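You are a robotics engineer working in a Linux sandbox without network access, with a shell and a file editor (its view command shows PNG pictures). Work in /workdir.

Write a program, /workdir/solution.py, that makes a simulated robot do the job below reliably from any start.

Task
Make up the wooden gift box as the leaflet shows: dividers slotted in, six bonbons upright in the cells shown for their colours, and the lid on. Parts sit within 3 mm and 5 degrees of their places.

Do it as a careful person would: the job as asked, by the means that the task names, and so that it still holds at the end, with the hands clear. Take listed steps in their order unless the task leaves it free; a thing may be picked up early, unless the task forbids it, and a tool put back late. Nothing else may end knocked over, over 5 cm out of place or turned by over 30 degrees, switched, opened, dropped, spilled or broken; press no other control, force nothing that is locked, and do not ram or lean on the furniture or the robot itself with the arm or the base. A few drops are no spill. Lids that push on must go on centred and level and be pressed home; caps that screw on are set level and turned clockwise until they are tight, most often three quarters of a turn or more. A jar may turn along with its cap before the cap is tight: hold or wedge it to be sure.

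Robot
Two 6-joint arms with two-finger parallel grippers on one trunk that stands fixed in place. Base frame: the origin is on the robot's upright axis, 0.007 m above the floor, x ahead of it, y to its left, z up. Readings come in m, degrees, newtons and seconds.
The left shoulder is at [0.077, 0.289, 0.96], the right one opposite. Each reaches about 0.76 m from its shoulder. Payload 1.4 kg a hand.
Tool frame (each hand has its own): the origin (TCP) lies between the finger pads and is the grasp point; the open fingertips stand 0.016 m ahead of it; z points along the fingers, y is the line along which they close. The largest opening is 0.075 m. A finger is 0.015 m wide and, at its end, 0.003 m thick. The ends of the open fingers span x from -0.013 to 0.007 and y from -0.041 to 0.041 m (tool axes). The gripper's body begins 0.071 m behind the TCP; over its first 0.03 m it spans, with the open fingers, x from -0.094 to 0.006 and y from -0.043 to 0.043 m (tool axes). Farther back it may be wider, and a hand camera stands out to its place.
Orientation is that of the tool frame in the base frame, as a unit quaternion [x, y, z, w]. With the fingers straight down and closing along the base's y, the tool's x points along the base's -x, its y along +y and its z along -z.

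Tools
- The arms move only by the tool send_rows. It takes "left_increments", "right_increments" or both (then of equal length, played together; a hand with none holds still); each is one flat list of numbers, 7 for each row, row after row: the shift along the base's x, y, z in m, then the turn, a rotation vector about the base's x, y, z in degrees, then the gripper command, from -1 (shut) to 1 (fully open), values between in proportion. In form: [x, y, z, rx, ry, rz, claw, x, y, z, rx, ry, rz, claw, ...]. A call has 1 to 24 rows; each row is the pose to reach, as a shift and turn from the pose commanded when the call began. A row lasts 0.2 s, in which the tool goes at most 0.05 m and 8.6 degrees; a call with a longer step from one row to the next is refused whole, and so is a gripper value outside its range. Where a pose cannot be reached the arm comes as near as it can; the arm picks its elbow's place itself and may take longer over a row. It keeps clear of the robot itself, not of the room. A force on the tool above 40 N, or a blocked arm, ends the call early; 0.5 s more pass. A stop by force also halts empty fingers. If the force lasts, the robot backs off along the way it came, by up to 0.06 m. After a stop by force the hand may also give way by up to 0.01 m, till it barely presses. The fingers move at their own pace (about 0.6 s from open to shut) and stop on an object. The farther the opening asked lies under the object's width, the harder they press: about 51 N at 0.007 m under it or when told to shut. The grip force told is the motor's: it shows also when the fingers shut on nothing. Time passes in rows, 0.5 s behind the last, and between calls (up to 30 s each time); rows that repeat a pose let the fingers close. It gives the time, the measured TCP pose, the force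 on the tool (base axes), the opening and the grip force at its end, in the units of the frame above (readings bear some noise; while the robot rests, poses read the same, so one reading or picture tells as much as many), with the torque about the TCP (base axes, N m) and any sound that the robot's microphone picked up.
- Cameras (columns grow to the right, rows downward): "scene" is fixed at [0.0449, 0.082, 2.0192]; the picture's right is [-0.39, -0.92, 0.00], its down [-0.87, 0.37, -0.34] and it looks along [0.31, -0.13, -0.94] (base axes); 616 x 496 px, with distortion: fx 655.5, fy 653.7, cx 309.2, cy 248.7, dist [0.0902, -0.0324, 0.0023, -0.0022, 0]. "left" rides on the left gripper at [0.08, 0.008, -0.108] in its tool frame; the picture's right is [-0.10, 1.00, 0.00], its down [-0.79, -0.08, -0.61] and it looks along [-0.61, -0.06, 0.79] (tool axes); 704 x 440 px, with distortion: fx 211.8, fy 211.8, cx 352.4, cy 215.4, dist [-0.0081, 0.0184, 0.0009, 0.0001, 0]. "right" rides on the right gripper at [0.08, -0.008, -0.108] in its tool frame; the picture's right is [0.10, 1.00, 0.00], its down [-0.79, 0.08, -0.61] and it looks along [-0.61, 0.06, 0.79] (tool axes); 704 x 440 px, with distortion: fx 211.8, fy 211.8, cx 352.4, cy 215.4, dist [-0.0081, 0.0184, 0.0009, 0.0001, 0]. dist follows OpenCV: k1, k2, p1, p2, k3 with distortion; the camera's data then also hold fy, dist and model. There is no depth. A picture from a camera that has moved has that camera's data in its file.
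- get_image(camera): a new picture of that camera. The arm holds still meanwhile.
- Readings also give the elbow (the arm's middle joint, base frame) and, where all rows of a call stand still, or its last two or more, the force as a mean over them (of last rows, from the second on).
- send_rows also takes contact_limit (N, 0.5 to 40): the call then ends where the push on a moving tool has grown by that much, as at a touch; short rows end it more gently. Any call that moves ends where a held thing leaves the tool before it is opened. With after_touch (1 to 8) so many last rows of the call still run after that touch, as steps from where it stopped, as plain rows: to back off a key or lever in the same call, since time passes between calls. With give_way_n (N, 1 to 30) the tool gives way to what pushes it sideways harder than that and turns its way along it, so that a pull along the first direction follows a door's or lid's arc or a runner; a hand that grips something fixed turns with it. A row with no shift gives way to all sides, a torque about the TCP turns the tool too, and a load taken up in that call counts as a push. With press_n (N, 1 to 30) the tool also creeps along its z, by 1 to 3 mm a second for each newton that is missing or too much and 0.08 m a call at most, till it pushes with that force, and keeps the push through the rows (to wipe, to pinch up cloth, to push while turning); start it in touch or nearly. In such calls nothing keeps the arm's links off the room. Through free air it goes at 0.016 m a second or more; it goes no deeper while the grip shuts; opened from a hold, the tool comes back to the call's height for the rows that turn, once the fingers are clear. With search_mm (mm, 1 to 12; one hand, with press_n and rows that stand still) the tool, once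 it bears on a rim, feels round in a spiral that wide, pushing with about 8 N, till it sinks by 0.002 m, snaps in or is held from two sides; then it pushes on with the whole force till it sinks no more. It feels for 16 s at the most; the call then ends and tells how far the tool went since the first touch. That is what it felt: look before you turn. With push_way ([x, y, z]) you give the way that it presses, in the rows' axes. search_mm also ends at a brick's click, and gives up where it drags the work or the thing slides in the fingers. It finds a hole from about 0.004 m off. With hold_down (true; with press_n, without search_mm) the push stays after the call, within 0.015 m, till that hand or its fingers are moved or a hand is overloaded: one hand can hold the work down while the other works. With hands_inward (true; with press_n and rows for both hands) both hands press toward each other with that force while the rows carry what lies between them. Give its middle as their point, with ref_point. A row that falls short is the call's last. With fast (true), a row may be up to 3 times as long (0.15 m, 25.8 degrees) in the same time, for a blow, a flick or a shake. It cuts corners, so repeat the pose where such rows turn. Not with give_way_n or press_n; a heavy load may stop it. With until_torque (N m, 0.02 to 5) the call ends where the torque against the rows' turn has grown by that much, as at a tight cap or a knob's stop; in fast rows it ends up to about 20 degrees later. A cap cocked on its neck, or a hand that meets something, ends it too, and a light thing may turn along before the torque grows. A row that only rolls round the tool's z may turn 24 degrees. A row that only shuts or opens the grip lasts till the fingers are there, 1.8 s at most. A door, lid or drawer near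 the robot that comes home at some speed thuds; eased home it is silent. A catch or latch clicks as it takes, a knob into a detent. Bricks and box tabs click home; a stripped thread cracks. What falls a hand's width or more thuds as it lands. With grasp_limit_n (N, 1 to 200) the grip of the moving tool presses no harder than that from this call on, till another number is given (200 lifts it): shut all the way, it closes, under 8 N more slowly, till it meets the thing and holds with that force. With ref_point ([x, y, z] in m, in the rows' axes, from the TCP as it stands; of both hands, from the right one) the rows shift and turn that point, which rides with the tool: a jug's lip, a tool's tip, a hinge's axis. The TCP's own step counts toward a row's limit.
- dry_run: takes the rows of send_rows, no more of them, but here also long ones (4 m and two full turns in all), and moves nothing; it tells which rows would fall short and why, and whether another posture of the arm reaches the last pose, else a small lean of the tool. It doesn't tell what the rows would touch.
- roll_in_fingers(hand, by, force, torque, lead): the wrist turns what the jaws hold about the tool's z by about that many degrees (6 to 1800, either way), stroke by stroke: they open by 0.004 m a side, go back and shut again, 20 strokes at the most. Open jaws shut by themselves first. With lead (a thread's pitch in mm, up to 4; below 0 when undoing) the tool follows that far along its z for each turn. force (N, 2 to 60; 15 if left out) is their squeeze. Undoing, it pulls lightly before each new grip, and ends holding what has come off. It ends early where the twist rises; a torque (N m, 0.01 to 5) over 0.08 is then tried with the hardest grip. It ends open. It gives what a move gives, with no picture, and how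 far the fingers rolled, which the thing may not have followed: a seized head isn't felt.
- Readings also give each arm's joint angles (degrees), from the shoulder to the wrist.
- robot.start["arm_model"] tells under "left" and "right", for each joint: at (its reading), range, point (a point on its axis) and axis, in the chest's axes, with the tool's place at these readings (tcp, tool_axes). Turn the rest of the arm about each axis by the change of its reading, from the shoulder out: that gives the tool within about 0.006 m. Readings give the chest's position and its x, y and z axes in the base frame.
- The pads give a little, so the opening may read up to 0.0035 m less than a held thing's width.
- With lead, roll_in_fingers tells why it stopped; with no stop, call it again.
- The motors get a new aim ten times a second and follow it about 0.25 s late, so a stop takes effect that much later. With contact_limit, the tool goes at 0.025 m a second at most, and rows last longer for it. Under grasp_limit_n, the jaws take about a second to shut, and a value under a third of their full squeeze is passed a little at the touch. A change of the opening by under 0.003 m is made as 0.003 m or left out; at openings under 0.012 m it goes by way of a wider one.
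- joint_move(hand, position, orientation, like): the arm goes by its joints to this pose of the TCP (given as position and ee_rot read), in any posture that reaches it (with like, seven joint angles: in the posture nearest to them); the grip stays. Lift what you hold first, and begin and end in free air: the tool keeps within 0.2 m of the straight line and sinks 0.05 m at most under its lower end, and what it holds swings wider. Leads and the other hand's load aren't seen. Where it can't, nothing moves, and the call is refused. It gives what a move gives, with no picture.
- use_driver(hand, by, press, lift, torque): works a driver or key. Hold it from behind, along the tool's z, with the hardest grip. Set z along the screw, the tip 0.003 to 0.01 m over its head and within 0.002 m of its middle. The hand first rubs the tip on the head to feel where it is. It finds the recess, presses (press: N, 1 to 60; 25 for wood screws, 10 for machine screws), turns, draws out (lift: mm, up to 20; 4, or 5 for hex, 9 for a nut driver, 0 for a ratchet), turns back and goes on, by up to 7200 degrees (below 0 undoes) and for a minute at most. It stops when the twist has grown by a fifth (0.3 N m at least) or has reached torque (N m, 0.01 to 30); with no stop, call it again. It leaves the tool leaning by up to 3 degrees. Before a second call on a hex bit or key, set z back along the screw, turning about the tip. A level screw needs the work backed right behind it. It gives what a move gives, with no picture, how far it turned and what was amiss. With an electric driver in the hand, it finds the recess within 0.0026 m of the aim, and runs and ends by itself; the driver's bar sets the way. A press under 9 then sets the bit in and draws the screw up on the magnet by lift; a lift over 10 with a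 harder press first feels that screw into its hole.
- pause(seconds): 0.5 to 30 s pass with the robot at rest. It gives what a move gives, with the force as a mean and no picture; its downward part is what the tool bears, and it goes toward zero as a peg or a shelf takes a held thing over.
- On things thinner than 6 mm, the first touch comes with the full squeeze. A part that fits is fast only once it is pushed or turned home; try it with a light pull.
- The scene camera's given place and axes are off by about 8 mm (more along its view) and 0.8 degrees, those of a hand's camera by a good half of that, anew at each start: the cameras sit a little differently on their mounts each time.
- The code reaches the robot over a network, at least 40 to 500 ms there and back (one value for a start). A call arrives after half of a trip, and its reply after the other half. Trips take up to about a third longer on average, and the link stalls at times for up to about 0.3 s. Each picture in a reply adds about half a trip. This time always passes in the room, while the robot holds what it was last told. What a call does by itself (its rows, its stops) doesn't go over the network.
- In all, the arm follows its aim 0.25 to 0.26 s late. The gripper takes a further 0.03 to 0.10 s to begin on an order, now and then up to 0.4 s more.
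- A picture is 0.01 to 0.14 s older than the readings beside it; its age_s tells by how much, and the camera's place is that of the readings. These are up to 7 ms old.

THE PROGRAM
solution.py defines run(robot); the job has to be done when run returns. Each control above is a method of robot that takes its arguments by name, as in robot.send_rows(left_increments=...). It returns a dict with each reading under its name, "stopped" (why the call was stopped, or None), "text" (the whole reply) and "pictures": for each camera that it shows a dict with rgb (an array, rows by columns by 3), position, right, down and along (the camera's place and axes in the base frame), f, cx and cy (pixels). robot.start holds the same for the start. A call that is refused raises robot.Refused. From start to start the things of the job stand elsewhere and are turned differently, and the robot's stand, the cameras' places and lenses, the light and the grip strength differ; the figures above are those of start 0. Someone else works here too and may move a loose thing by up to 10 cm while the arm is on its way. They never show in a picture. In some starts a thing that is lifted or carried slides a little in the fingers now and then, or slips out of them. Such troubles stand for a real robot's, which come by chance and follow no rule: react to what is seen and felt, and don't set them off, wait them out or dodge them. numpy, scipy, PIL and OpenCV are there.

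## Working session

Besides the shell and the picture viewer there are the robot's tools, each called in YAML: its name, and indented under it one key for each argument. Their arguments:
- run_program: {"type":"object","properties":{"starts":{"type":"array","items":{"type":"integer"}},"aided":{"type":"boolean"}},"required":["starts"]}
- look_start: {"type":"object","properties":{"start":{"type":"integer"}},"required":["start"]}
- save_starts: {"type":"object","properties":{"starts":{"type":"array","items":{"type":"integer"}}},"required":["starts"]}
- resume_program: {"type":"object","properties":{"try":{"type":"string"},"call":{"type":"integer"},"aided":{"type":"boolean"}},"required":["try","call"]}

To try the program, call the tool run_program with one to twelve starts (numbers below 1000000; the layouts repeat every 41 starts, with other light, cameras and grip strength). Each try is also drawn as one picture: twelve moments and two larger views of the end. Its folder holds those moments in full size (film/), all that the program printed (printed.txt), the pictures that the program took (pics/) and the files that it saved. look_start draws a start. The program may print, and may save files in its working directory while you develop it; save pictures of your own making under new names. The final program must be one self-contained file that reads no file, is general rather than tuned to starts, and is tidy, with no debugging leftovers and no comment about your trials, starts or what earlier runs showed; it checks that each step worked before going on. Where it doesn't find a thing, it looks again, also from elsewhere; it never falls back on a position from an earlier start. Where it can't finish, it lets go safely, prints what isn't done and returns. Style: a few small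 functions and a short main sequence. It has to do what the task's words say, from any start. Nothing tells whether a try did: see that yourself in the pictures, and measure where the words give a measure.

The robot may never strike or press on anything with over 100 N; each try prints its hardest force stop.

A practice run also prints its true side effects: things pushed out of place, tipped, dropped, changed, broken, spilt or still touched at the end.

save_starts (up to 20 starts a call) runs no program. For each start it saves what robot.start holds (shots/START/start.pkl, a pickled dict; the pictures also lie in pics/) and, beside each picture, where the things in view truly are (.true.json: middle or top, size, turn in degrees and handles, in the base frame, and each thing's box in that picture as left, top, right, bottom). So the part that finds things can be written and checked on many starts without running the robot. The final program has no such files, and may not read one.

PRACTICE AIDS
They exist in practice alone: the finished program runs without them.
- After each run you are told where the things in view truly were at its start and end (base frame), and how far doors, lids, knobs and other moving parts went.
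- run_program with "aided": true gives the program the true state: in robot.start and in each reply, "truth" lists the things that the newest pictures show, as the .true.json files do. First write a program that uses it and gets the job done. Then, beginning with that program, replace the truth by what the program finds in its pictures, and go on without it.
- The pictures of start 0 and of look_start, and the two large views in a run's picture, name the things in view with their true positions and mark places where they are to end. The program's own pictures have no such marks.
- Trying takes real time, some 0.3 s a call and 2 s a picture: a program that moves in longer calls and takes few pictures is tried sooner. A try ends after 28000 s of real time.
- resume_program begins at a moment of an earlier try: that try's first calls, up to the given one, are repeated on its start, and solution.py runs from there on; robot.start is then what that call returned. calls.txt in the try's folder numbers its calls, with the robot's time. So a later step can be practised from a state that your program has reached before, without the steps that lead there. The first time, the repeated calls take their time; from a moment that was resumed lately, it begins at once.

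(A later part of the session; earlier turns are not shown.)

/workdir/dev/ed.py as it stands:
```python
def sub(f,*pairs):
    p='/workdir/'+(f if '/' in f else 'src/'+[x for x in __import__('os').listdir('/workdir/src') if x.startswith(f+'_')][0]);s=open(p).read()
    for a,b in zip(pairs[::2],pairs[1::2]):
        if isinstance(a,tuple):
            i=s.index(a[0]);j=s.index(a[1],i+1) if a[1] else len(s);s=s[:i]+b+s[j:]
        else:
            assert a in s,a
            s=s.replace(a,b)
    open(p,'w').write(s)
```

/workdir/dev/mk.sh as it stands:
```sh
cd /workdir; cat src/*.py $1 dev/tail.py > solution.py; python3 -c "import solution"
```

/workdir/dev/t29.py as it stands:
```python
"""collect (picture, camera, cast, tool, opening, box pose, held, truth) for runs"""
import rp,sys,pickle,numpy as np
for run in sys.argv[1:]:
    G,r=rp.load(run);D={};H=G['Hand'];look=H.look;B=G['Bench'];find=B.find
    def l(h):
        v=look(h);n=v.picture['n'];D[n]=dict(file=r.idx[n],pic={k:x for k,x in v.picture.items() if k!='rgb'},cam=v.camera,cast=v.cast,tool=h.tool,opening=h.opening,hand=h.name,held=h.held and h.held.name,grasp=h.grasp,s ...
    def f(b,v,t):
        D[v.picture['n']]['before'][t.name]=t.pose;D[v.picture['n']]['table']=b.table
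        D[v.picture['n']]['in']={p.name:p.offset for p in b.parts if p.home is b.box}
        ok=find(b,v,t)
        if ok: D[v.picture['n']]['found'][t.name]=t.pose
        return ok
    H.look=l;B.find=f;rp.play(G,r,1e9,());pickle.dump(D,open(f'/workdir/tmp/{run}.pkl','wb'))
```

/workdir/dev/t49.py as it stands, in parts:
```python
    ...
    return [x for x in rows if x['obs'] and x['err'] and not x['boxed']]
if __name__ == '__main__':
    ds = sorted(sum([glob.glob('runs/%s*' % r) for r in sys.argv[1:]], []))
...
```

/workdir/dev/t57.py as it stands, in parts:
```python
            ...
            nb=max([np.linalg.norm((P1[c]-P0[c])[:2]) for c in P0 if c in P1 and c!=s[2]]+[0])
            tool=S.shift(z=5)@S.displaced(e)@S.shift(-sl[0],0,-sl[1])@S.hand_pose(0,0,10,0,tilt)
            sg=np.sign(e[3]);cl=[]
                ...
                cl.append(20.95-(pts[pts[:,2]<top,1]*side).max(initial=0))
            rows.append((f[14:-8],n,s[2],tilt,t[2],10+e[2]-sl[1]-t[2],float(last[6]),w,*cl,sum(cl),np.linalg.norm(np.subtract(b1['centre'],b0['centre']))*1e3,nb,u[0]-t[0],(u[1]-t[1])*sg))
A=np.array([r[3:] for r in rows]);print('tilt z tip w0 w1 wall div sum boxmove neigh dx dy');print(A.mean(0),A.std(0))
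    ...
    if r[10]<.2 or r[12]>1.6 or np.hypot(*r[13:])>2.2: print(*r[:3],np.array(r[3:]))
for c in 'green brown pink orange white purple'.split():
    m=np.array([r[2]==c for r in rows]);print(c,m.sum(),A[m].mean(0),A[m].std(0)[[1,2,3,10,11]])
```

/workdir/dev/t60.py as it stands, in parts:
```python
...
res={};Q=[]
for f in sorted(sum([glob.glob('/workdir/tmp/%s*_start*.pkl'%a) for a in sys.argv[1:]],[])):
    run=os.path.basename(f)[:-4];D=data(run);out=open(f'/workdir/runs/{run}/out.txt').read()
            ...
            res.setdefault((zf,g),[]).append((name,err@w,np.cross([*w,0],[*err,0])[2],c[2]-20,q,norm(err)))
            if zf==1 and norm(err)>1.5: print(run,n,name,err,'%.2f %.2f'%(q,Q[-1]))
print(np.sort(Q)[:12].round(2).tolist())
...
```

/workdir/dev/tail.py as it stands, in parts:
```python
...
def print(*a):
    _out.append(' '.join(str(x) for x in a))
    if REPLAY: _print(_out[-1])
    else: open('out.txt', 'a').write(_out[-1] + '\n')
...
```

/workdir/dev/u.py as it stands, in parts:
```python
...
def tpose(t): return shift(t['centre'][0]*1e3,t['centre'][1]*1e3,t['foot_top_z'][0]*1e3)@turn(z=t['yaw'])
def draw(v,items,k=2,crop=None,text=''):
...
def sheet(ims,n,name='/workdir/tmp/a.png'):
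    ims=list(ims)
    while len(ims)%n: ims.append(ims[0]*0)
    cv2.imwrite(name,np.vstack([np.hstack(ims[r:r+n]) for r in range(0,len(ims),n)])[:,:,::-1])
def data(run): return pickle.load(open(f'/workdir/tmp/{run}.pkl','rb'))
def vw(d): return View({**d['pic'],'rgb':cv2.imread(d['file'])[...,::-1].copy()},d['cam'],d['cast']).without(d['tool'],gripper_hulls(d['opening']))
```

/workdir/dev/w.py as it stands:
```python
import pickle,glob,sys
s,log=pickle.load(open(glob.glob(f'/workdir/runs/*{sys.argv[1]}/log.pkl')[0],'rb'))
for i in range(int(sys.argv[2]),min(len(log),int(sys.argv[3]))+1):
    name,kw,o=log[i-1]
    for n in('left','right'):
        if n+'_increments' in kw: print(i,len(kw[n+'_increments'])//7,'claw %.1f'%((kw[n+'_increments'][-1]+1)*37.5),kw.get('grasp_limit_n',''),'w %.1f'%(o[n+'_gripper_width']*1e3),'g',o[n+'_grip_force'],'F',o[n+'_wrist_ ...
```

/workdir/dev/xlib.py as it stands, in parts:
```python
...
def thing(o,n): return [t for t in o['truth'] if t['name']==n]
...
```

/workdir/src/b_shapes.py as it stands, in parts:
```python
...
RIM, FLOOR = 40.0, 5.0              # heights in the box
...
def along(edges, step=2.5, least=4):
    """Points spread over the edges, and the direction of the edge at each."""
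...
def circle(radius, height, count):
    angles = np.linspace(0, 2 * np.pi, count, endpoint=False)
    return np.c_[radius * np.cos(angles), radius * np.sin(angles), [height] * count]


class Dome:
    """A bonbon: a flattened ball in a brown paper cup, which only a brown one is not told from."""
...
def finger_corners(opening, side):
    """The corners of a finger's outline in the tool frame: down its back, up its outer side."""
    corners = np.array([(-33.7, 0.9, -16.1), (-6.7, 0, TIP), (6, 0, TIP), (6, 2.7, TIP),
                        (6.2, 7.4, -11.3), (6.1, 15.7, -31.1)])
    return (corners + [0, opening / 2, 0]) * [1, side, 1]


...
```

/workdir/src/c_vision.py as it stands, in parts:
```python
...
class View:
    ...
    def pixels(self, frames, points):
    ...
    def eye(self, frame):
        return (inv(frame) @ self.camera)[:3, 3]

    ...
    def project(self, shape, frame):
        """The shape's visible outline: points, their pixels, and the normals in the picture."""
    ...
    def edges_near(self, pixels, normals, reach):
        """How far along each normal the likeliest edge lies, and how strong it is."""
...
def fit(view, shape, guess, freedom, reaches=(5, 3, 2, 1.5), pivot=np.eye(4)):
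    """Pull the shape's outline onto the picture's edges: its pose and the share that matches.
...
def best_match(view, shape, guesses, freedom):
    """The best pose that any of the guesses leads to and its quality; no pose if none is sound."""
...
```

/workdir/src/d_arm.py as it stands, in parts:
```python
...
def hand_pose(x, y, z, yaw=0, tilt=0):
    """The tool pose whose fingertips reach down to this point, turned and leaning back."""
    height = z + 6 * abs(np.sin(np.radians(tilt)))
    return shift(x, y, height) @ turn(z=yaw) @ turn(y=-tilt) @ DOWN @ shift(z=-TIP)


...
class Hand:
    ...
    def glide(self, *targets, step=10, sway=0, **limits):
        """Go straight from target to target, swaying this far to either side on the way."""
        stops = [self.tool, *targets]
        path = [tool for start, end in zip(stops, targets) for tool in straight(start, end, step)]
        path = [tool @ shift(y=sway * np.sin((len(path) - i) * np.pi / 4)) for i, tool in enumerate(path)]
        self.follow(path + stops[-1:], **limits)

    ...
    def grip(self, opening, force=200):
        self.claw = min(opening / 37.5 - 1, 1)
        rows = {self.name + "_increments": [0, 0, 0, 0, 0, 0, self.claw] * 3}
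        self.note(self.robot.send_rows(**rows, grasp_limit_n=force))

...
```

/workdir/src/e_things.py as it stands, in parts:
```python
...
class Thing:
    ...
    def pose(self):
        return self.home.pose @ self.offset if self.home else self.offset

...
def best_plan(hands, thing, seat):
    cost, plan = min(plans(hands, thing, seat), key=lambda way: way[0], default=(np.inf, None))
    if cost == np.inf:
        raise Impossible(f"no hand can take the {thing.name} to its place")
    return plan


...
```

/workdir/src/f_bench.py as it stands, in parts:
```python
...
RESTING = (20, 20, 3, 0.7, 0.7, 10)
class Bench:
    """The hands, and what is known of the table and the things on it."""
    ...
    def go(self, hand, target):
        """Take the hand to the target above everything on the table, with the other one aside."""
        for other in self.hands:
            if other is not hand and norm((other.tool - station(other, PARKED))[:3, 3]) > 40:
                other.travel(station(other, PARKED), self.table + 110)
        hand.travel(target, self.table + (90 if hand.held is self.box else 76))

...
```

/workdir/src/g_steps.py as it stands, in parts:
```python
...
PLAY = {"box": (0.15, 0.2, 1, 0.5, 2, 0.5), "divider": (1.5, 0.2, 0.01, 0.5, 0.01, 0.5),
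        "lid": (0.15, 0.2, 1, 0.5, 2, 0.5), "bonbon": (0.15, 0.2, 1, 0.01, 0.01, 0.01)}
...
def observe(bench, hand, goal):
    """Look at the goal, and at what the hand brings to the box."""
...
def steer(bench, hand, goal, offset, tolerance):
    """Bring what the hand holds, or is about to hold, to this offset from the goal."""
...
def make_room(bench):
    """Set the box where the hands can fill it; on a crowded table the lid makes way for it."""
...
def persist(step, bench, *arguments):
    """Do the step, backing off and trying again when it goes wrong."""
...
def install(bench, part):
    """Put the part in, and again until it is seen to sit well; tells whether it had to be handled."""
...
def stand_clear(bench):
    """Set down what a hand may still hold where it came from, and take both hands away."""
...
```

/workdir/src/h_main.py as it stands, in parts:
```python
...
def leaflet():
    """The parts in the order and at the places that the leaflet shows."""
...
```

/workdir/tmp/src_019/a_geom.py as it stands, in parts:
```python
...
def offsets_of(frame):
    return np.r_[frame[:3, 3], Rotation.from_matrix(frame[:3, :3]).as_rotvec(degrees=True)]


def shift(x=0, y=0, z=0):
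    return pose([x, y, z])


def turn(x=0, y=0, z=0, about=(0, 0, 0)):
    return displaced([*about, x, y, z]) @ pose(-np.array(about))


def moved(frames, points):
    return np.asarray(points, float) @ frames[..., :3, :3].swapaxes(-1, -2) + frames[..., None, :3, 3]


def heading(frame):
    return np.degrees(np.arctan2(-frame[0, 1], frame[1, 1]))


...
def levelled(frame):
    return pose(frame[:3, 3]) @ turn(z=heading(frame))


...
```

```bash
cd /workdir; dev/b 034 | sed -E 's/(lo|sh)[0-9]+ 0\.[0-9](\/[0-9.]+)?; //g; s/[a-z]{2}[0-9]+ [01]\.[0-9]\/[01]\.[0-9]; /./g'; dev/y 034; sed -i 's/^            rows.append((f\[14:-8\].*$/&\n        if s or l.startswith(" SEAT"): last=None/; s/(0,0,10,0,tilt)/(0,0,10.5,0,tilt)/; s/,10+e\[2\]/,10.5+e[2]/' dev/t57.py; python3 dev/t57.py 034
```

```text
034_start174 .br161 3.4/2.6; ...!box has come up with fingers#272; wh298 4.0/4.5; ..gr372 2.4/2.5; br374 2.6/2.0; ..or408 3.6/3.3; ....br453 2.3/2.3; pi455 1.9/2.3; ...li488 1.0/1.4
034_start178 .!hand does not come into line with brown#149; br179 2.4/1.3; br206 2.1/1.4; !pink is not where it was#211; ..wh295 1.5/2.3; ..br343 2.5/1.4; ..wh358 1.4/2.3; .li385 0.4/1.0
034_start179 !long is caught#48; gr170 2.0/2.3; br198 3.5/3.9; br233 2.3/2.2; .....gr391 2.1/2.3; .....li439 0.6/1.0
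034_start181 !short is caught#73; .br193 5.5/6.0; !fingers have missed brown#209; !hand does not come into line with box#229; br251 4.5/3.8; br286 4.5/5.2; br316 3.0/2.3; ..or405 2.1/1.5; wh435 4.5/4.6; ..sh506 2.7/1.0; gr542 3.3/2.6; .br577 4.2/4.1; .pi607 3.1/2.3; .or637 4.2/3.9; .........li738 0.4/1.0
034_start183 CARRY box [489 84 168] [360 90 -90]; !box is not where it was#25; CARRY box [564 60 168] [360 90 -90]; gr153 2.0/1.5; !box has come up with fingers#176; !box has come up with fingers#194; Stopping, as the brown bonbon is stuck in the box. Not in pl
034_start187 gr127 9.8/9.3; .br185 2.8/3.1; br212 2.1/0.6; .!orange is not where it was#240; ..!box has come up with fingers#322; pu339 3.1/3.3; ...gr381 6.3/6.7; gr409 2.0/1.4; br411 5.8/6.2; !box has come up with fingers#438; .pi463 4.7/4.7; .or498 3.2/3.6; or527 2.4/2.8; ....gr573 3.8/4.3; gr600 2.2/2.1; Stopping, as no hand can take the green bonbon to its place.
034_start188 !box is not where it was#72; !box is not where it was#90; !box is not where it was#108; !box is not where it was#128; CARRY box [518 -4 73] [480 -20 29]; .br284 2.2/2.3; br315 2.7/2.3; ....pu470 2.1/2.4; .....pu500 2.1/2.4; li529 0.5/1.0
034_start190 .br166 2.1/1.6; br201 3.8/2.1; !box has come up with fingers#226; br244 1.4/2.3; ....gr367 1.7/2.4; br371 0.9/2.3; ....li409 0.3/1.0
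034_start191 gr139 1.7/2.1; ...wh239 2.0/2.3; pu265 2.0/0.5; gr276 1.7/2.1; ...wh287 2.0/2.3; .li312 0.5/1.0
034_start195 .br159 3.1/3.3; br188 4.9/4.2; ...........li381 0.6/1.0
034_start174 0.0 1.0 1.5 2.2 1.2 1.8 1.4 1.2 | #274 orange 1.6>3.3
034_start178 0.0 0.0 0.8 1.4 0.5 1.5 2.2 0.8 |
034_start179 1.0 1.0 2.4 0.4 1.9 1.7 0.6 1.7 |
034_start181 0.0 0.0 1.2 1.6 0.3 1.1 1.9 1.8 | #213 short+ 0.0>-11.0 #213 brown 5.0>10.3 #283 brown 3.8>5.2 #302 short- 0.0>2.0 #400 green 1.0>3.0 #433 brown 2.5>3.7 #433 orange 1.6>2.8 #433 pink 0.6>2.8 #528 brown 4.1>5.4 #538 orange 1.1>3.8
034_start183 0.0 0.0 2.4 2.0 |
034_start187 4.0 3.0 2.2 8.1 4.8 5.6 5.0 4.6 | #124 short+ 1.0>10.0 #324 brown 0.4>8.0 #324 green 1.8>5.7 #324 orange 1.3>5.8 #324 pink 0.5>6.2 #324 white 0.4>5.1 #525 brown 0.9>3.7 #525 green 2.2>3.8 #525 orange 1.2>2.9 #525 pink 0.5>1.7 #598 short- 1.0>4.0 #598 brown 3.3>8.1 #598 purple 0.8>4.6 #598 orange 1.3>5.6 #598 pink 1.0>4.8 #598 white 0.4>5.0
034_start188 -1.0 0.0 2.1 0.6 0.7 1.1 0.6 2.4 | #326 brown 2.3>3.5
034_start190 1.0 0.0 0.2 0.6 0.4 1.7 0.6 0.2 | #241 brown 0.6>2.3
034_start191 0.0 0.0 1.2 2.3 0.3 2.0 3.2 1.5 |
034_start195 0.0 0.0 0.6 0.9 0.5 1.2 1.0 0.8 |
tilt z tip w0 w1 wall div sum boxmove neigh dx dy
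[20.5  2.  10.3 28.  31.1  0.9  0.4  1.3  3.1  0.6  0.   0.1] [2.3 1.3 1.1 0.6 0.5 0.5 0.5 0.7 9.4 1.2 1.6 0.6]
034_start181 429 white [20.   0.5  8.  28.2 31.3  0.9 -1.1 -0.2  6.1  2.4  3.5  0.7]
034_start174 154 brown [20.   0.5  7.8 27.9 30.9  0.8 -0.8  0.   1.   0.4 -0.4  0.1]
034_start187 316 ! [20.   0.5  9.4 28.5 31.4  0.7 -0.6  0.1 24.2  7.3  0.  -0. ]
034_start174 123 green [35.   0.5 11.4 28.3 31.3 -0.5  0.6  0.2  1.   0.   1.   0. ]
034_start179 191 brown [20.   1.5  8.  28.1 31.1 -0.2  0.4  0.2  1.   1.   0.7 -0.7]
034_start181 396 orange [20.   1.5  9.1 28.6 31.6  0.3 -0.   0.3  2.   3.2  0.8 -0.7]
034_start187 402 green [20.   1.5 10.7 28.8 32.   0.4 -0.   0.3  5.8  2.4  0.8  0.5]
034_start181 185 brown [20.   2.5  8.7 28.6 31.6  0.8 -0.4  0.4  5.1  0.7  5.4  0.3]
034_start187 520 orange [20.   0.5 11.1 28.8 31.7  0.1  0.3  0.4  5.   2.8  2.3  0.6]
034_start181 663 orange [20.   0.5 11.6 28.6 32.   0.9 -0.4  0.4  0.   2.3  1.4  0.1]
034_start187 594 green [20.   0.5 10.4 28.8 31.4  0.4  0.1  0.5 15.8  6.8 -2.9 -1.3]
034_start187 119 green [20.   1.5 10.4 28.2 31.7  0.3  0.3  0.5  1.   0.  -9.5 -0.4]
034_start174 265 ! [25.   2.5 10.3 28.6 31.3  0.5  0.6  1.1 35.1  2.4  0.  -0. ]
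034_start181 308 brown [20.   4.5  9.7 28.6 31.6  1.3  0.2  1.5  0.   1.   3.1 -0.8]
034_start187 205 brown [20.   3.5 10.4 28.2 31.4  1.5  0.1  1.6  0.   0.  -2.2  1.8]
034_start195 181 brown [20.   3.5 10.6 28.3 31.2  1.4  0.4  1.8  0.   0.  -2.9  0.6]
034_start181 279 brown [20.   4.5 10.  28.2 31.3  1.   0.8  1.9  0.   0.  -4.   0.8]
034_start190 194 brown [20.   3.5 10.6 27.9 30.9  1.8  0.4  2.2  0.   0.  -2.  -1.1]
034_start188 308 brown [20.   4.5 10.8 28.  31.   1.3  1.1  2.4  0.   0.  -3.6 -0.3]
green 14 [21.1  1.1 10.8 27.8 31.1  0.8  0.3  1.1  1.9  0.7 -0.5 -0.2] [0.5 0.9 0.9 2.7 0.6]
brown 27 [19.8  3.2  9.6 28.1 31.1  1.1  0.4  1.5  0.4  0.3 -0.   0. ] [1.3 1.  0.6 1.9 0.7]
pink 11 [20.5  1.3 11.  28.  30.9  0.8  0.6  1.4  0.1  0.2  0.1  0.5] [0.6 0.7 0.4 0.4 0.5]
orange 13 [21.2  1.2 11.  28.1 31.1  0.9  0.4  1.3  0.9  0.9  0.6  0. ] [0.6 0.8 0.6 0.7 0.6]
white 11 [21.4  1.9 10.2 28.  31.   0.9  0.3  1.3  0.7  0.7  0.3  0.5] [0.8 1.1 0.4 1.1 0.6]
purple 10 [20.   1.6 10.3 28.  30.9  1.1  0.3  1.4  0.1  0.4 -0.1  0.1] [1.2 0.9 0.4 0.3 0.3]
```

```bash
cd /workdir; dev/s 034_start183 153 202; python3 dev/w.py 034_start183 168 202;  dev/s 034_start187 110 127; python3 dev/w.py 034_start187 117 126; RAW=1 V='(2,(220,50,490,250),3)' python3 dev/rp.py 034_start183 170 174 178 188 192 196
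```

```text
 #153 box [15.7 0.4 55.4 25.9 7.2 -147.5] q 1.00 F [0 0 0] z 1.7
 SEAT #153 green bonbon 2.0 [1.2 -1.6] T[0.6 -1.4 -0.5] 0 1.00
 PICK #153 brown bonbon left at [432.6 -46.2 745.1] tilt 20 yaw 2 to yaw -89
 #157 brown bonbon [2.3 -0.3 24.8 -0.2 0.2 0.0] q 0.84 F [0 1 1] z 4.2
 #160 brown bonbon [2.6 0.1 -2.1 -0.2 0.2 -0.1] q 0.85 F [-1 0 0] z 7.2
 #166 [0.2 -0.3 46.0 0.1 0.4 0.5] T[2.0 -0.6 46.5] 1 q 0.99 0.57 slid [-1.2 1.7 -0.1] F0 w28.5
 #168 [-0.5 0.1 23.1 -4.0 0.5 0.1] T[1.0 0.4 23.5] 4 q 0.98 0.83 slid [-1.2 1.7 -0.1] F0 w28.5
 #170 [0.5 -0.1 2.1 -4.4 0.1 -0.1] T[2.0 0.4 2.5] 5 q 0.97 0.00 slid [-1.2 1.7 -0.1] F1 w28.5
Trying again: the box has come up with the fingers
 BACK #176
 #181 [-0.0 -1.7 47.3 -0.5 0.1 -0.2] T[0.0 -1.6 46.5] 4 q 0.99 0.48 slid [-1.2 1.7 -0.1] F0 w28.5
 #183 [0.7 1.0 21.2 -3.8 0.3 0.0] T[1.0 2.4 22.5] 0 q 0.99 0.87 slid [-1.2 -0.2 -0.1] F1 w28.5
 #185 [0.4 0.7 3.2 -3.9 0.2 -0.0] T[1.0 2.4 4.5] 0 q 0.99 0.00 slid [-1.2 -0.2 -0.1] F0 w28.5
 #187 [-0.2 -0.2 1.6 -3.9 0.2 -0.1] T[0.0 1.4 2.5] 0 q 0.97 0.00 slid [-1.2 -0.2 -0.1] F1 w28.5
Trying again: the box has come up with the fingers
 BACK #194
Stopping, as the brown bonbon is stuck in the box.0 Not in place: brown bonbon, pink bonbon, orange bonbon, white bonbon, pur
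END calls 202 pics 64 t 470.1 cpu 18
169 15 claw 0.0  w 28.5 g 2.2 F [0.4, -0.7, 1.2] z 782.6
171 3 claw 30.6 1 w 31.2 g 0.0 F [1.1, -0.6, 2.0] z 781.7
172 3 claw 30.6 200 w 31.2 g 0.1 F [1.9, -1.0, 2.1] z 781.7
173 10 claw 30.6  w 31.2 g 0.0 F [0.8, -0.5, -2.3] z 823.7
175 16 claw 30.6  w 31.2 g 0.0 F [-1.1, 0.5, 2.8] z 781.6
176 3 claw 0.0 1 w 28.5 g 2.2 F [-0.9, 0.0, 1.0] z 781.3
177 10 claw 0.0  w 28.5 g 1.4 F [-1.0, 0.1, -0.4] z 824.5
179 3 claw 0.0 1 w 28.5 g 1.8 F [-0.6, 0.2, -1.1] z 824.6
180 8 claw 0.0  w 28.5 g 2.3 F [1.7, -1.3, -0.1] z 828.7
182 17 claw 0.0  w 28.5 g 2.0 F [-0.6, -0.4, 0.7] z 803.8
184 14 claw 0.0  w 28.5 g 2.2 F [-0.2, -0.3, 0.2] z 785.7
186 10 claw 0.0  w 28.5 g 1.7 F [-0.1, 0.0, 1.3] z 783.8
188 3 claw 30.6 1 w 28.8 g 1.5 F [-0.3, 0.4, 0.3] z 782.9
189 3 claw 31.0 1 w 31.5 g 0.0 F [-0.9, -0.4, 0.8] z 782.9
190 3 claw 31.0 200 w 31.5 g 0.1 F [0.2, 0.3, 1.7] z 782.9
191 10 claw 31.0  w 31.5 g 0.1 F [0.2, 0.6, -2.1] z 825.3
193 16 claw 31.0  w 31.8 g 0.1 F [-1.7, -0.5, 2.0] z 783.0
194 3 claw 0.0 1 w 28.8 g 1.0 F [0.5, 0.5, 1.2] z 782.4
195 10 claw 0.0  w 28.8 g 1.0 F [1.0, -0.3, -1.3] z 824.5
197 16 claw 0.0  w 28.8 g 0.8 F [-0.7, 0.5, 1.1] z 782.1
198 3 claw 30.9 1 w 31.5 g 0.0 F [-0.1, 0.4, 4.0] z 781.8
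199 3 claw 30.9 200 w 31.5 g 0.1 F [-0.2, 0.3, 2.9] z 781.8
200 19 claw 30.9  w 31.5 g 0.0 F [2.2, -0.9, -0.9] z 888.7
201 18 claw 30.9  w 31.5 g 0.0 F [-0.6, -0.3, -1.6] z 949.1
202 7 claw 30.6  w 31.5 g 0.0 F [-0.1, -0.1, -1.2] z 949.9
 #115 [-2.8 -1.3 46.6 0.9 1.1 -0.8] T[-2.9 -0.7 45.5] 1 q 1.00 0.95 slid [-0.5 0.3 0.1] F1 w28.2
 #117 [1.0 0.9 23.3 3.5 0.3 0.0] T[1.3 0.9 22.5] 3 q 1.00 1.00 slid [-0.5 0.3 0.1] F0 w28.2
 #119 [-0.2 0.3 1.7 3.8 0.2 -0.2] T[0.2 0.0 1.5] 3 q 1.00 0.00 slid [-0.5 0.3 0.1] F2 w28.2
 #127 box [13.9 -8.5 48.3 21.9 9.1 -133.0] q 0.99 F [2 3 0] z 3.4
 SEAT #127 green bonbon 9.8 [-9.7 -1.2] T[-9.3 -0.4 0.5] 0 0.87
 PICK #127 green bonbon left at [267.7 73.7 747.1] tilt 20 yaw -85 to yaw -85
118 15 claw 0.0  w 28.2 g 1.7 F [-1.6, -1.1, 2.3] z 790.1
120 3 claw 30.6 1 w 28.8 g 2.4 F [1.5, 1.6, 2.5] z 789.9
121 3 claw 31.0 1 w 31.4 g 0.1 F [0.3, 0.7, 1.0] z 789.6
122 3 claw 31.0 200 w 31.4 g 0.0 F [0.3, -0.7, 1.1] z 789.6
123 10 claw 31.0  w 31.7 g 0.0 F [-0.8, -0.3, -1.1] z 832.5
125 21 claw 31.0  w 31.7 g 0.1 F [-2.4, -2.8, -0.4] z 832.6
126 21 claw 31.0  w 31.7 g 0.1 F [1.8, 2.9, -0.5] z 830.5
```

View /workdir/tmp/a.png

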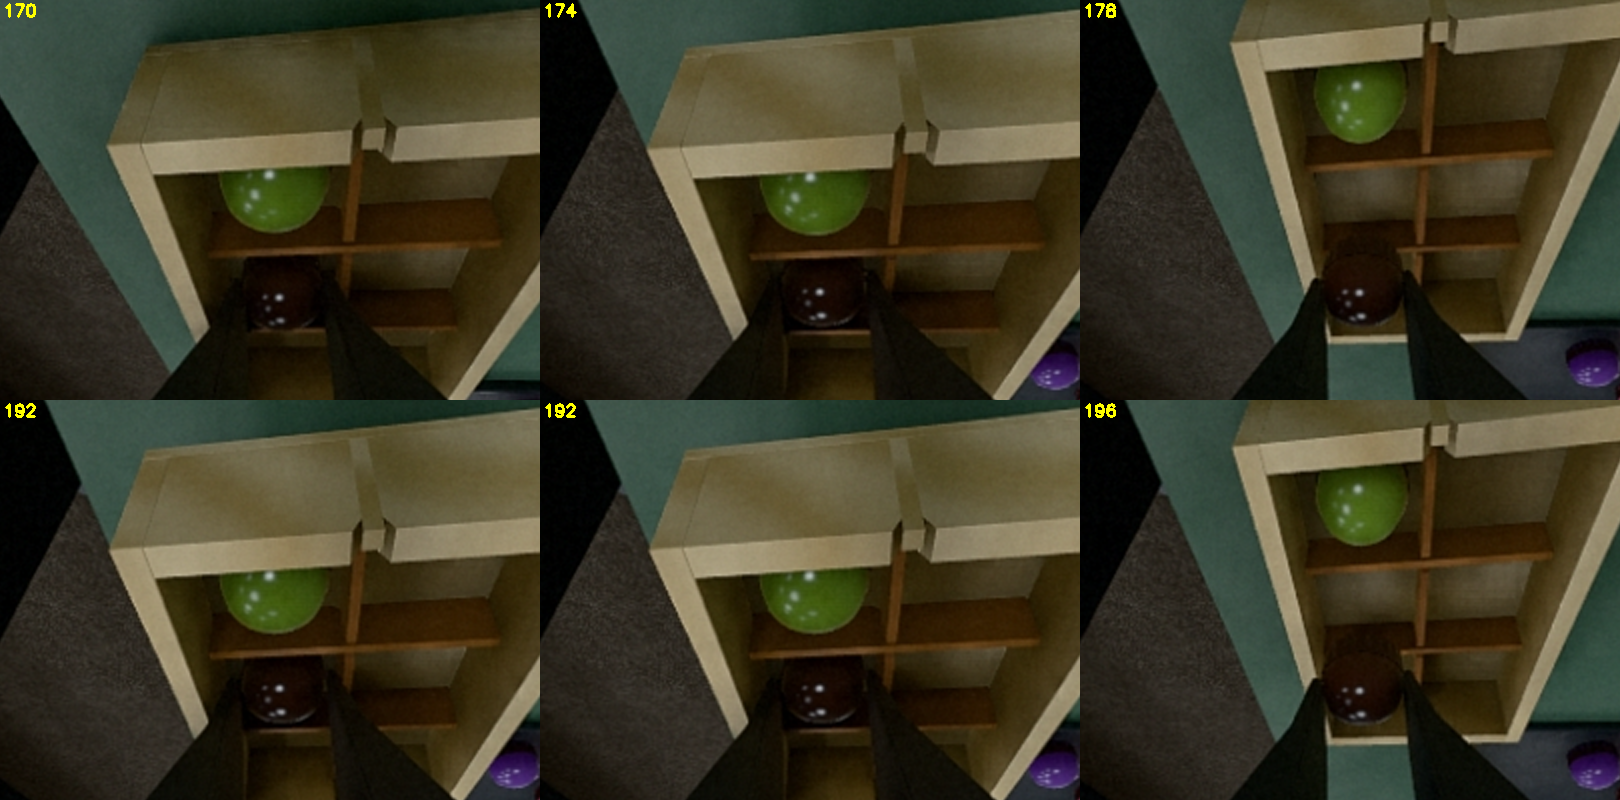

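```bash
cd /workdir/dev && ls -d ../runs/034* | xargs -n1 basename | OMP_NUM_THREADS=1 xargs -P 2 -n1 python3 t29.py; cat > t61.py <<'E'
from u import *
import re,sys
def tb(d,B):
    t=[t for t in d['truth'] if t['name']=='wooden gift box'][0];T=tpose(t);return T@turn(z=180*round(heading(inv(T)@B)/180))
ims=[]
for run in '034_start183 034_start181 034_start188 034_start195 034_start190 032_start125'.split():
    D=data(run);k=0
    for n in sorted(D):
        d=D[n]
        if d['held']=='brown bonbon' and 'box' in d['found'] and k<2:
            nx=D[min(m for m in D if m>n)];B=d['found']['box'];t=[t for t in d['truth'] if t['name']=='brown bonbon'][0]
            est=d['tool']@nx['grasp'];c=moved(B@inv(tb(d,B)),[np.array(t['centre'])*1e3])[0]
            err=moved(inv(est),[c])[0]-[0,0,12];k+=1
            v=vw(d);v.picture['rgb']=np.uint8(255*(v.picture['rgb']/255)**.55)
            ims.append(draw(v,[(Dome('brown'),est,(0,255,0))],5,(300,340),'%s#%d %s'%(run[-3:],n,err)))
sheet(ims,6)
E
python3 t61.py
```

```text
(no output)
```

View /workdir/tmp/a.png

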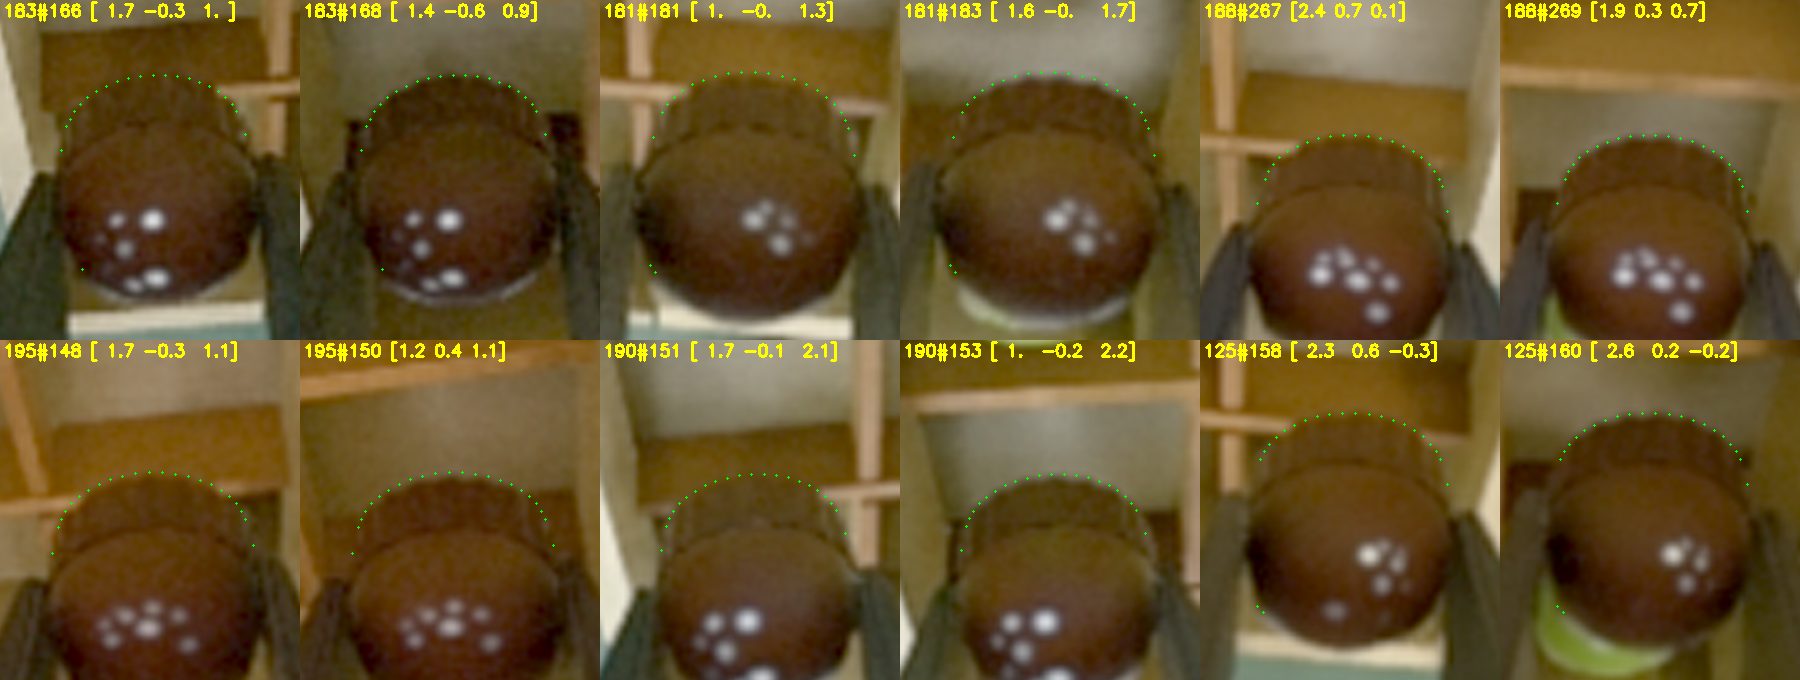

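```bash
cd /workdir/dev && cat > t62.py <<'E'
from u import *
import re,sys
def tb(d,B):
    t=[t for t in d['truth'] if t['name']=='wooden gift box'][0];T=tpose(t);return T@turn(z=180*round(heading(inv(T)@B)/180))
S=[]
for f in sorted(sum([glob.glob('/workdir/tmp/%s*_start*.pkl'%a) for a in ('029','032','034')],[])):
    run=os.path.basename(f)[:-4];D=data(run);ns=sorted(D);seen=set()
    for i,n in enumerate(ns[:-2]):
        d=D[n];name=d['held']
        if name and 'bonbon' in name and name not in seen and 'box' in d['found'] and name in D[ns[i-1]]['found']:
            seen.add(name);cs=[]
            for m in ns[i:i+5]:
                e=D[m]
                if e['held']!=name or 'box' not in e['found']: break
                B=e['found']['box'];t=[t for t in e['truth'] if t['name']==name]
                if t: cs.append(moved(inv(e['tool']@d['grasp'])@B@inv(tb(e,B)),[np.array(t[0]['centre'])*1e3])[0]-[0,0,12])
            if cs: S.append((run,n,name.split()[0],d,D[ns[i+1]],D[ns[i-1]],D[ns[i+2]],np.mean(cs,0)))
if __name__=='__main__':
  for c in 'green brown pink orange white purple'.split():
    E=np.array([[*s[-1],*(s[-1]-(inv(s[3]['grasp'])@s[6]['grasp'])[:3,3])] for s in S if s[2]==c]);print(c,len(E),'after pick / after check',np.median(E,0),E.std(0))
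  G=[]
  for run,n,c,d,d2,_,_,err in S:
    if c!='brown': continue
    v=vw(d2);T=d2['tool']@d['grasp']@pose(err)
    P,px,nr=v.project(Dome('brown'),T);g,s=v.edges_near(px,nr,3)
    g*=np.sign(((px-v.pixels(T,[(0,0,12)]))*nr).sum(1))*norm(v.eye(T))/v.picture['f']
    G+=[(abs(np.degrees(np.arctan2(p[1],p[0]))),p[2],a) for p,a,b in zip(P,g,s) if b>6]
  G=np.array(G)
  for lo in range(0,90,15):
    m=(G[:,0]>=lo)&(G[:,0]<lo+15)&(G[:,1]<1)
    if m.any(): print(lo,m.sum(),'%.2f %.2f'%(np.median(G[m,2]),G[m,2].std()))
  for lo,hi in((1,7),(7,12),(12,20)):
    m=(G[:,1]>=lo)&(G[:,1]<hi)
    if m.any(): print('z',lo,m.sum(),'%.2f %.2f'%(np.median(G[m,2]),G[m,2].std()))
E
python3 t62.py
```

```text
green 22 after pick / after check [ 0.2  0.1  0.   0.1  0.1 -0.4] [0.9 0.4 0.7 0.9 0.4 0.8]
brown 21 after pick / after check [1.3 0.1 1.8 1.3 0.1 0.9] [1.1 0.3 0.9 1.1 0.3 1. ]
pink 19 after pick / after check [-0.  -0.   0.4 -0.1 -0.1  0. ] [0.7 0.3 0.6 0.7 0.3 0.7]
orange 19 after pick / after check [ 0.4 -0.1  0.4  0.4 -0.1 -0.1] [0.8 0.5 0.6 0.8 0.4 0.8]
white 19 after pick / after check [-0.   0.1  0.4 -0.   0.1  0.3] [0.9 0.3 0.9 0.9 0.3 0.6]
purple 19 after pick / after check [ 0.5 -0.2 -0.1  0.5 -0.2 -0.4] [1.  0.3 1.  1.  0.3 1. ]
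z 1 14 0.21 0.83
z 12 35 -0.69 0.46
```

```bash
cd /workdir/dev && sed -i 's/np.arctan2(p\[1\],p\[0\])/np.arctan2(p[1],-p[0])/' t62.py && python3 t62.py | tail -8; cat > t63.py <<'E'
from t62 import *
ims=[]
for run,n,c,d,d2,d0,_,err in [s for s in S if s[2]=='brown'][-6:]:
  for e,T in((d2,d2['tool']@d['grasp']@pose(err)),(d0,d0['tool']@d['grasp']@pose(err))):
    v=vw(e);v.picture['rgb']=np.uint8(255*(v.picture['rgb']/255)**.55)
    ims.append(draw(v,[(Dome('brown'),T,(0,255,0))]+[(Dome('brown'),e['found'].get('brown bonbon'),(255,0,255))],5,(300,340),'%s#%d %s'%(run[-3:],n,err)))
sheet(ims[::2]+ims[1::2],6)
E
python3 t63.py
```

```text
0 84 1.54 0.40
15 84 1.50 0.40
30 82 1.43 0.39
45 70 1.29 0.70
60 67 0.54 0.79
75 7 0.63 0.81
z 1 14 0.21 0.83
z 12 35 -0.69 0.46
```

View /workdir/tmp/a.png

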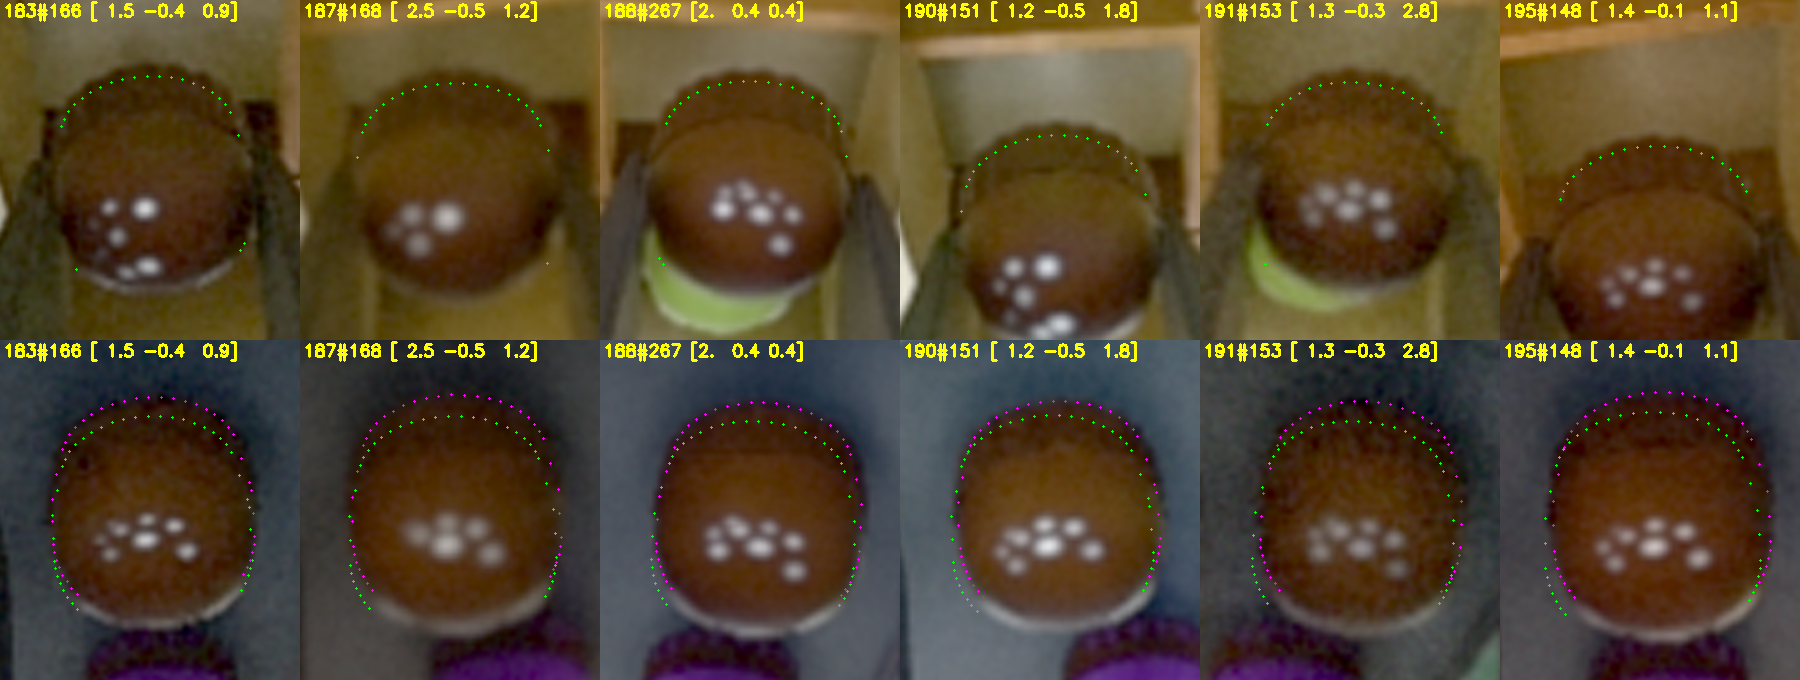

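```bash
cd /workdir/dev && cat > t64.py <<'E'
from t62 import *
def dome(girth,r,z):
    s=Dome('brown');profile=[(girth*np.cos(a),14.8+10.3*np.sin(a)) for a in np.linspace(0,1.5,12)]+[(girth+.25,8.1),(r,z)]
    s.points=np.vstack([circle(a,b,48) for a,b in profile]);return s
B=[(vw(d0),vw(d2),d0['tool']@d['grasp']@pose(err),d2['tool']@d['grasp']@pose(err),d0) for run,n,c,d,d2,d0,_,err in S if c=='brown']
for P in (13.95,13,.3),(14.1,13.4,-1.2),(13.95,13.4,-1.2),(13.95,13,-1.6),(13.8,13.4,-1.2),(13.95,13.8,-1),(13.95,13.4,-1.6):
    s=dome(*P);E=[]
    for v0,v2,T0,T2,d0 in B:
        f,q=best_match(v0,s,[d0['found']['brown bonbon']],RESTING)
        g,q2=fit(v2,s,T2,PLAY['bonbon'])
        E.append([*(inv(f)@T0)[[0,2],3],q*100,(inv(g)@T2)[2,3],q2*100])
    print(P,np.mean(E,0),np.std(E,0))
print('clearance wall/div/sum at opening 31.3, z 1.8')
for tilt in (20,30):
 for ln in (0,4,8):
  o=[]
  for yaw in (0,6,12,18):
    tool=shift(z=6.8)@turn(x=ln,about=(0,0,14.8))@turn(z=yaw)@hand_pose(0,0,10.5,0,tilt);cl=[]
    for side,top in((1,40),(-1,23)):
        pts=moved(tool,along([(a,b) for c in [finger_corners(31.3,side)] for a,b in list(zip(c,c[1:]))+[(c[0],c[4]),(c[0],c[3])]],step=.1)[0])
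        cl.append(20.95-(pts[pts[:,2]<top,1]*side).max())
    o.append(np.array(cl+[sum(cl)]))
  print(tilt,ln,*o)
E
python3 t64.py
```

```text
Traceback (most recent call last):
ValueError: not enough values to unpack (expected 2, got 0)

During handling of the above exception, another exception occurred:

Traceback (most recent call last):
  File "/workdir/dev/t64.py", line 11, in <module>
    E.append([*(inv(f)@T0)[[0,2],3],q*100,(inv(g)@T2)[2,3],q2*100])
                ~~~^^^
numpy.linalg.LinAlgError: 0-dimensional array given. Array must be at least two-dimensional
```

```bash
cd /workdir/dev && sed -i "s/f,q=best_match(v0,s,\[d0\['found'\]\['brown bonbon'\]\],RESTING)/f,q=fit(v0,s,d0['found']['brown bonbon'],RESTING)/" t64.py && python3 t64.py
```

```text
(13.95, 13, 0.3) [ 1.7  1.6 76.   1.9 79.9] [1.3 1.1 8.1 0.4 9.3]
(14.1, 13.4, -1.2) [-1.5  3.1 75.8  0.1 79.8] [1.5 1.2 6.  0.4 9.4]
(13.95, 13.4, -1.2) [-1.1  2.6 75.2  0.1 79.9] [1.3 1.4 5.2 0.4 8.9]
(13.95, 13, -1.6) [-1.1  2.6 71.4  0.1 80.6] [1.3 1.4 7.2 0.4 8.5]
(13.8, 13.4, -1.2) [-0.5  2.  75.3  0.1 80.1] [1.3 1.3 6.6 0.4 9.7]
(13.95, 13.8, -1) [-1.5  2.7 77.1 -0.1 77.4] [1.3 1.5 7.5 0.4 9. ]
(13.95, 13.4, -1.6) [-1.6  2.8 72.9 -0.3 80. ] [1.3 1.3 4.9 0.4 9.2]
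clearance wall/div/sum at opening 31.3, z 1.8
20 0 [-1.6  1.6  0. ] [0.  0.9 0.9] [1.9 0.4 2.2] [1.7 0.1 1.8]
20 4 [-0.1  1.2  1.1] [1.5 0.4 1.9] [ 3.2 -0.1  3.1] [ 3.1 -0.5  2.6]
20 8 [1.3 0.7 2. ] [ 2.8 -0.2  2.6] [ 3.7 -0.8  2.9] [ 4.3 -1.2  3.1]
30 0 [-1.9  1.5 -0.5] [0.1 0.7 0.8] [2.4 0.1 2.5] [ 3.  -0.2  2.8]
30 4 [-0.4  1.1  0.7] [1.6 0.2 1.7] [ 3.8 -0.5  3.3] [ 4.4 -0.9  3.4]
30 8 [1.  0.5 1.5] [ 2.8 -0.5  2.3] [ 3.7 -1.3  2.4] [ 4.7 -1.8  2.9]
```

```bash
cd /workdir/dev && python3 - <<'E'
s=open('t64.py').read()
s=s[:s.index("print('clearance")]
s=s.replace('def dome(girth,r,z)','def dome(girth,r,z,c,h)').replace('14.8+10.3*','c+h*')
import re
s=re.sub(r'for P in .*:','for P in (13.95,13.4,-1.2,13.8,10.3),(13.95,13.4,-1.2,13,10.3),(13.8,13.4,-1.2,13.5,10.3),(13.95,13.4,-1.2,14.8,8),(13.95,13.4,-1.2,14,8.5),(13.8,13.4,-1.2,14,9),(13.95,13.4,-1.4,13.3,9.5):',s,count=1)
open('t65.py','w').write(s)
E
python3 t65.py
```

```text
(13.95, 13.4, -1.2, 13.8, 10.3) [-0.2  1.8 79.4  0.1 81.9] [1.4 1.4 7.8 0.4 9. ]
(13.95, 13.4, -1.2, 13, 10.3) [ 0.8  0.7 84.9  0.  83.6] [1.  1.  6.3 0.4 8. ]
(13.8, 13.4, -1.2, 13.5, 10.3) [ 0.3  1.3 79.5  0.2 81.6] [1.  1.1 5.7 0.4 7.1]
(13.95, 13.4, -1.2, 14.8, 8) [-0.7  2.2 84.8  0.2 82.7] [0.9 1.  5.2 0.4 8. ]
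(13.95, 13.4, -1.2, 14, 8.5) [ 0.5  1.  84.7 -0.  83.5] [1.  1.  5.8 0.4 6.9]
(13.8, 13.4, -1.2, 14, 9) [ 0.5  1.  83.4  0.1 83.7] [1.  1.  5.9 0.4 7.6]
(13.95, 13.4, -1.4, 13.3, 9.5) [ 0.6  0.7 84.8 -0.1 84.5] [0.9 1.  6.  0.4 8.4]
```

```bash
cd /workdir/dev && python3 - <<'E'
from ed import sub
sub('b',('        girth = 13.95 if','        self.points = np.vstack([circle(radius'),'''        girth = 13.95 if colour in ("purple", "brown") else 14.1    # a dark one looks slimmer
        middle = 13.2 if colour == "brown" else 14.8
        profile = [(girth * np.cos(a), middle + 10.3 * np.sin(a)) for a in np.linspace(0, 1.5, 12)]
        profile += [(girth + 0.25, 8.1)] + [(13.4, -1.4)] * (colour == "brown")
''')
sub('f','''        guesses = [] if thing.lost else [levelled(thing.pose)]
''','''        guesses = [levelled(thing.pose)] if abs(thing.pose[2, 3] - self.table) < 20 else []
''','expected = quality > 0 and not thing.lost and norm(','expected = quality > 0 and norm(')
E
cat > x_clear.py <<'E'


def run(robot):
    bench = Bench(robot, leaflet())
    persist(survey, bench); make_room(bench)
    for part in bench.parts[:3]: install(bench, part)
    for part in bench.parts[4], bench.parts[6]:
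        plan = best_plan(bench.hands, part, bench.box.pose @ part.seat)
        hand, seat = plan.hand, part.seat @ plan.way
        hand.hold, hand.grasp = plan.hold, inv(plan.hold.tool)
        wall = np.sign(round(seat[:2, 3] @ seat[:2, 1]))
        hand.grip(26)
        bench.go(hand, bench.box.pose @ shift(z=49) @ seat @ inv(hand.grasp)); observe(bench, hand, bench.box)
        for ln, yaw in (4, 0), (0, 0), (8, 0), (4, 6), (4, 12), (4, -6), (0, 12), (4, 18):
            S = seat @ shift(y=0.4 * wall) @ turn(x=ln * wall, about=(0, 0, 8)) @ turn(z=yaw * wall)
            with suppress(Trouble):
                steer(bench, hand, bench.box, shift(z=22) @ S, (2.5, 1.3, 3, 3, 3, 3))
                steer(bench, hand, bench.box, shift(z=1.8) @ S, (1.5, 1.5, 1.5, 3, 3, 3))
            w = []
            hand.grip(45, 1); w.append(hand.opening)
            hand.grip(45, 3); w.append(hand.opening)
            with suppress(Trouble): observe(bench, hand, bench.box)
            tool = inv(bench.box.pose @ seat @ shift(z=-FLOOR)) @ hand.tool; cl = []
            for side, top in ((wall, 40), (-wall, 23)):
                pts = moved(tool, along([(a, b) for c in [finger_corners(hand.opening, side)] for a, b in list(zip(c, c[1:])) + [(c[0], c[4]), (c[0], c[3])]], step=.1)[0])
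                cl.append(20.95 - (pts[pts[:, 2] < top, 1] * side).max())
            print(' CLEAR', REC.n, ln, yaw, np.array(w), np.array(cl + [sum(cl)]), offsets_of(inv(bench.box.pose @ S) @ hand.tool @ hand.grasp))
            hand.grip(26)
            hand.glide(shift(z=25) @ hand.tool)
    stand_clear(bench)
E
cd ..; sh dev/mk.sh dev/x_clear.py
```

```text
(no output)
```

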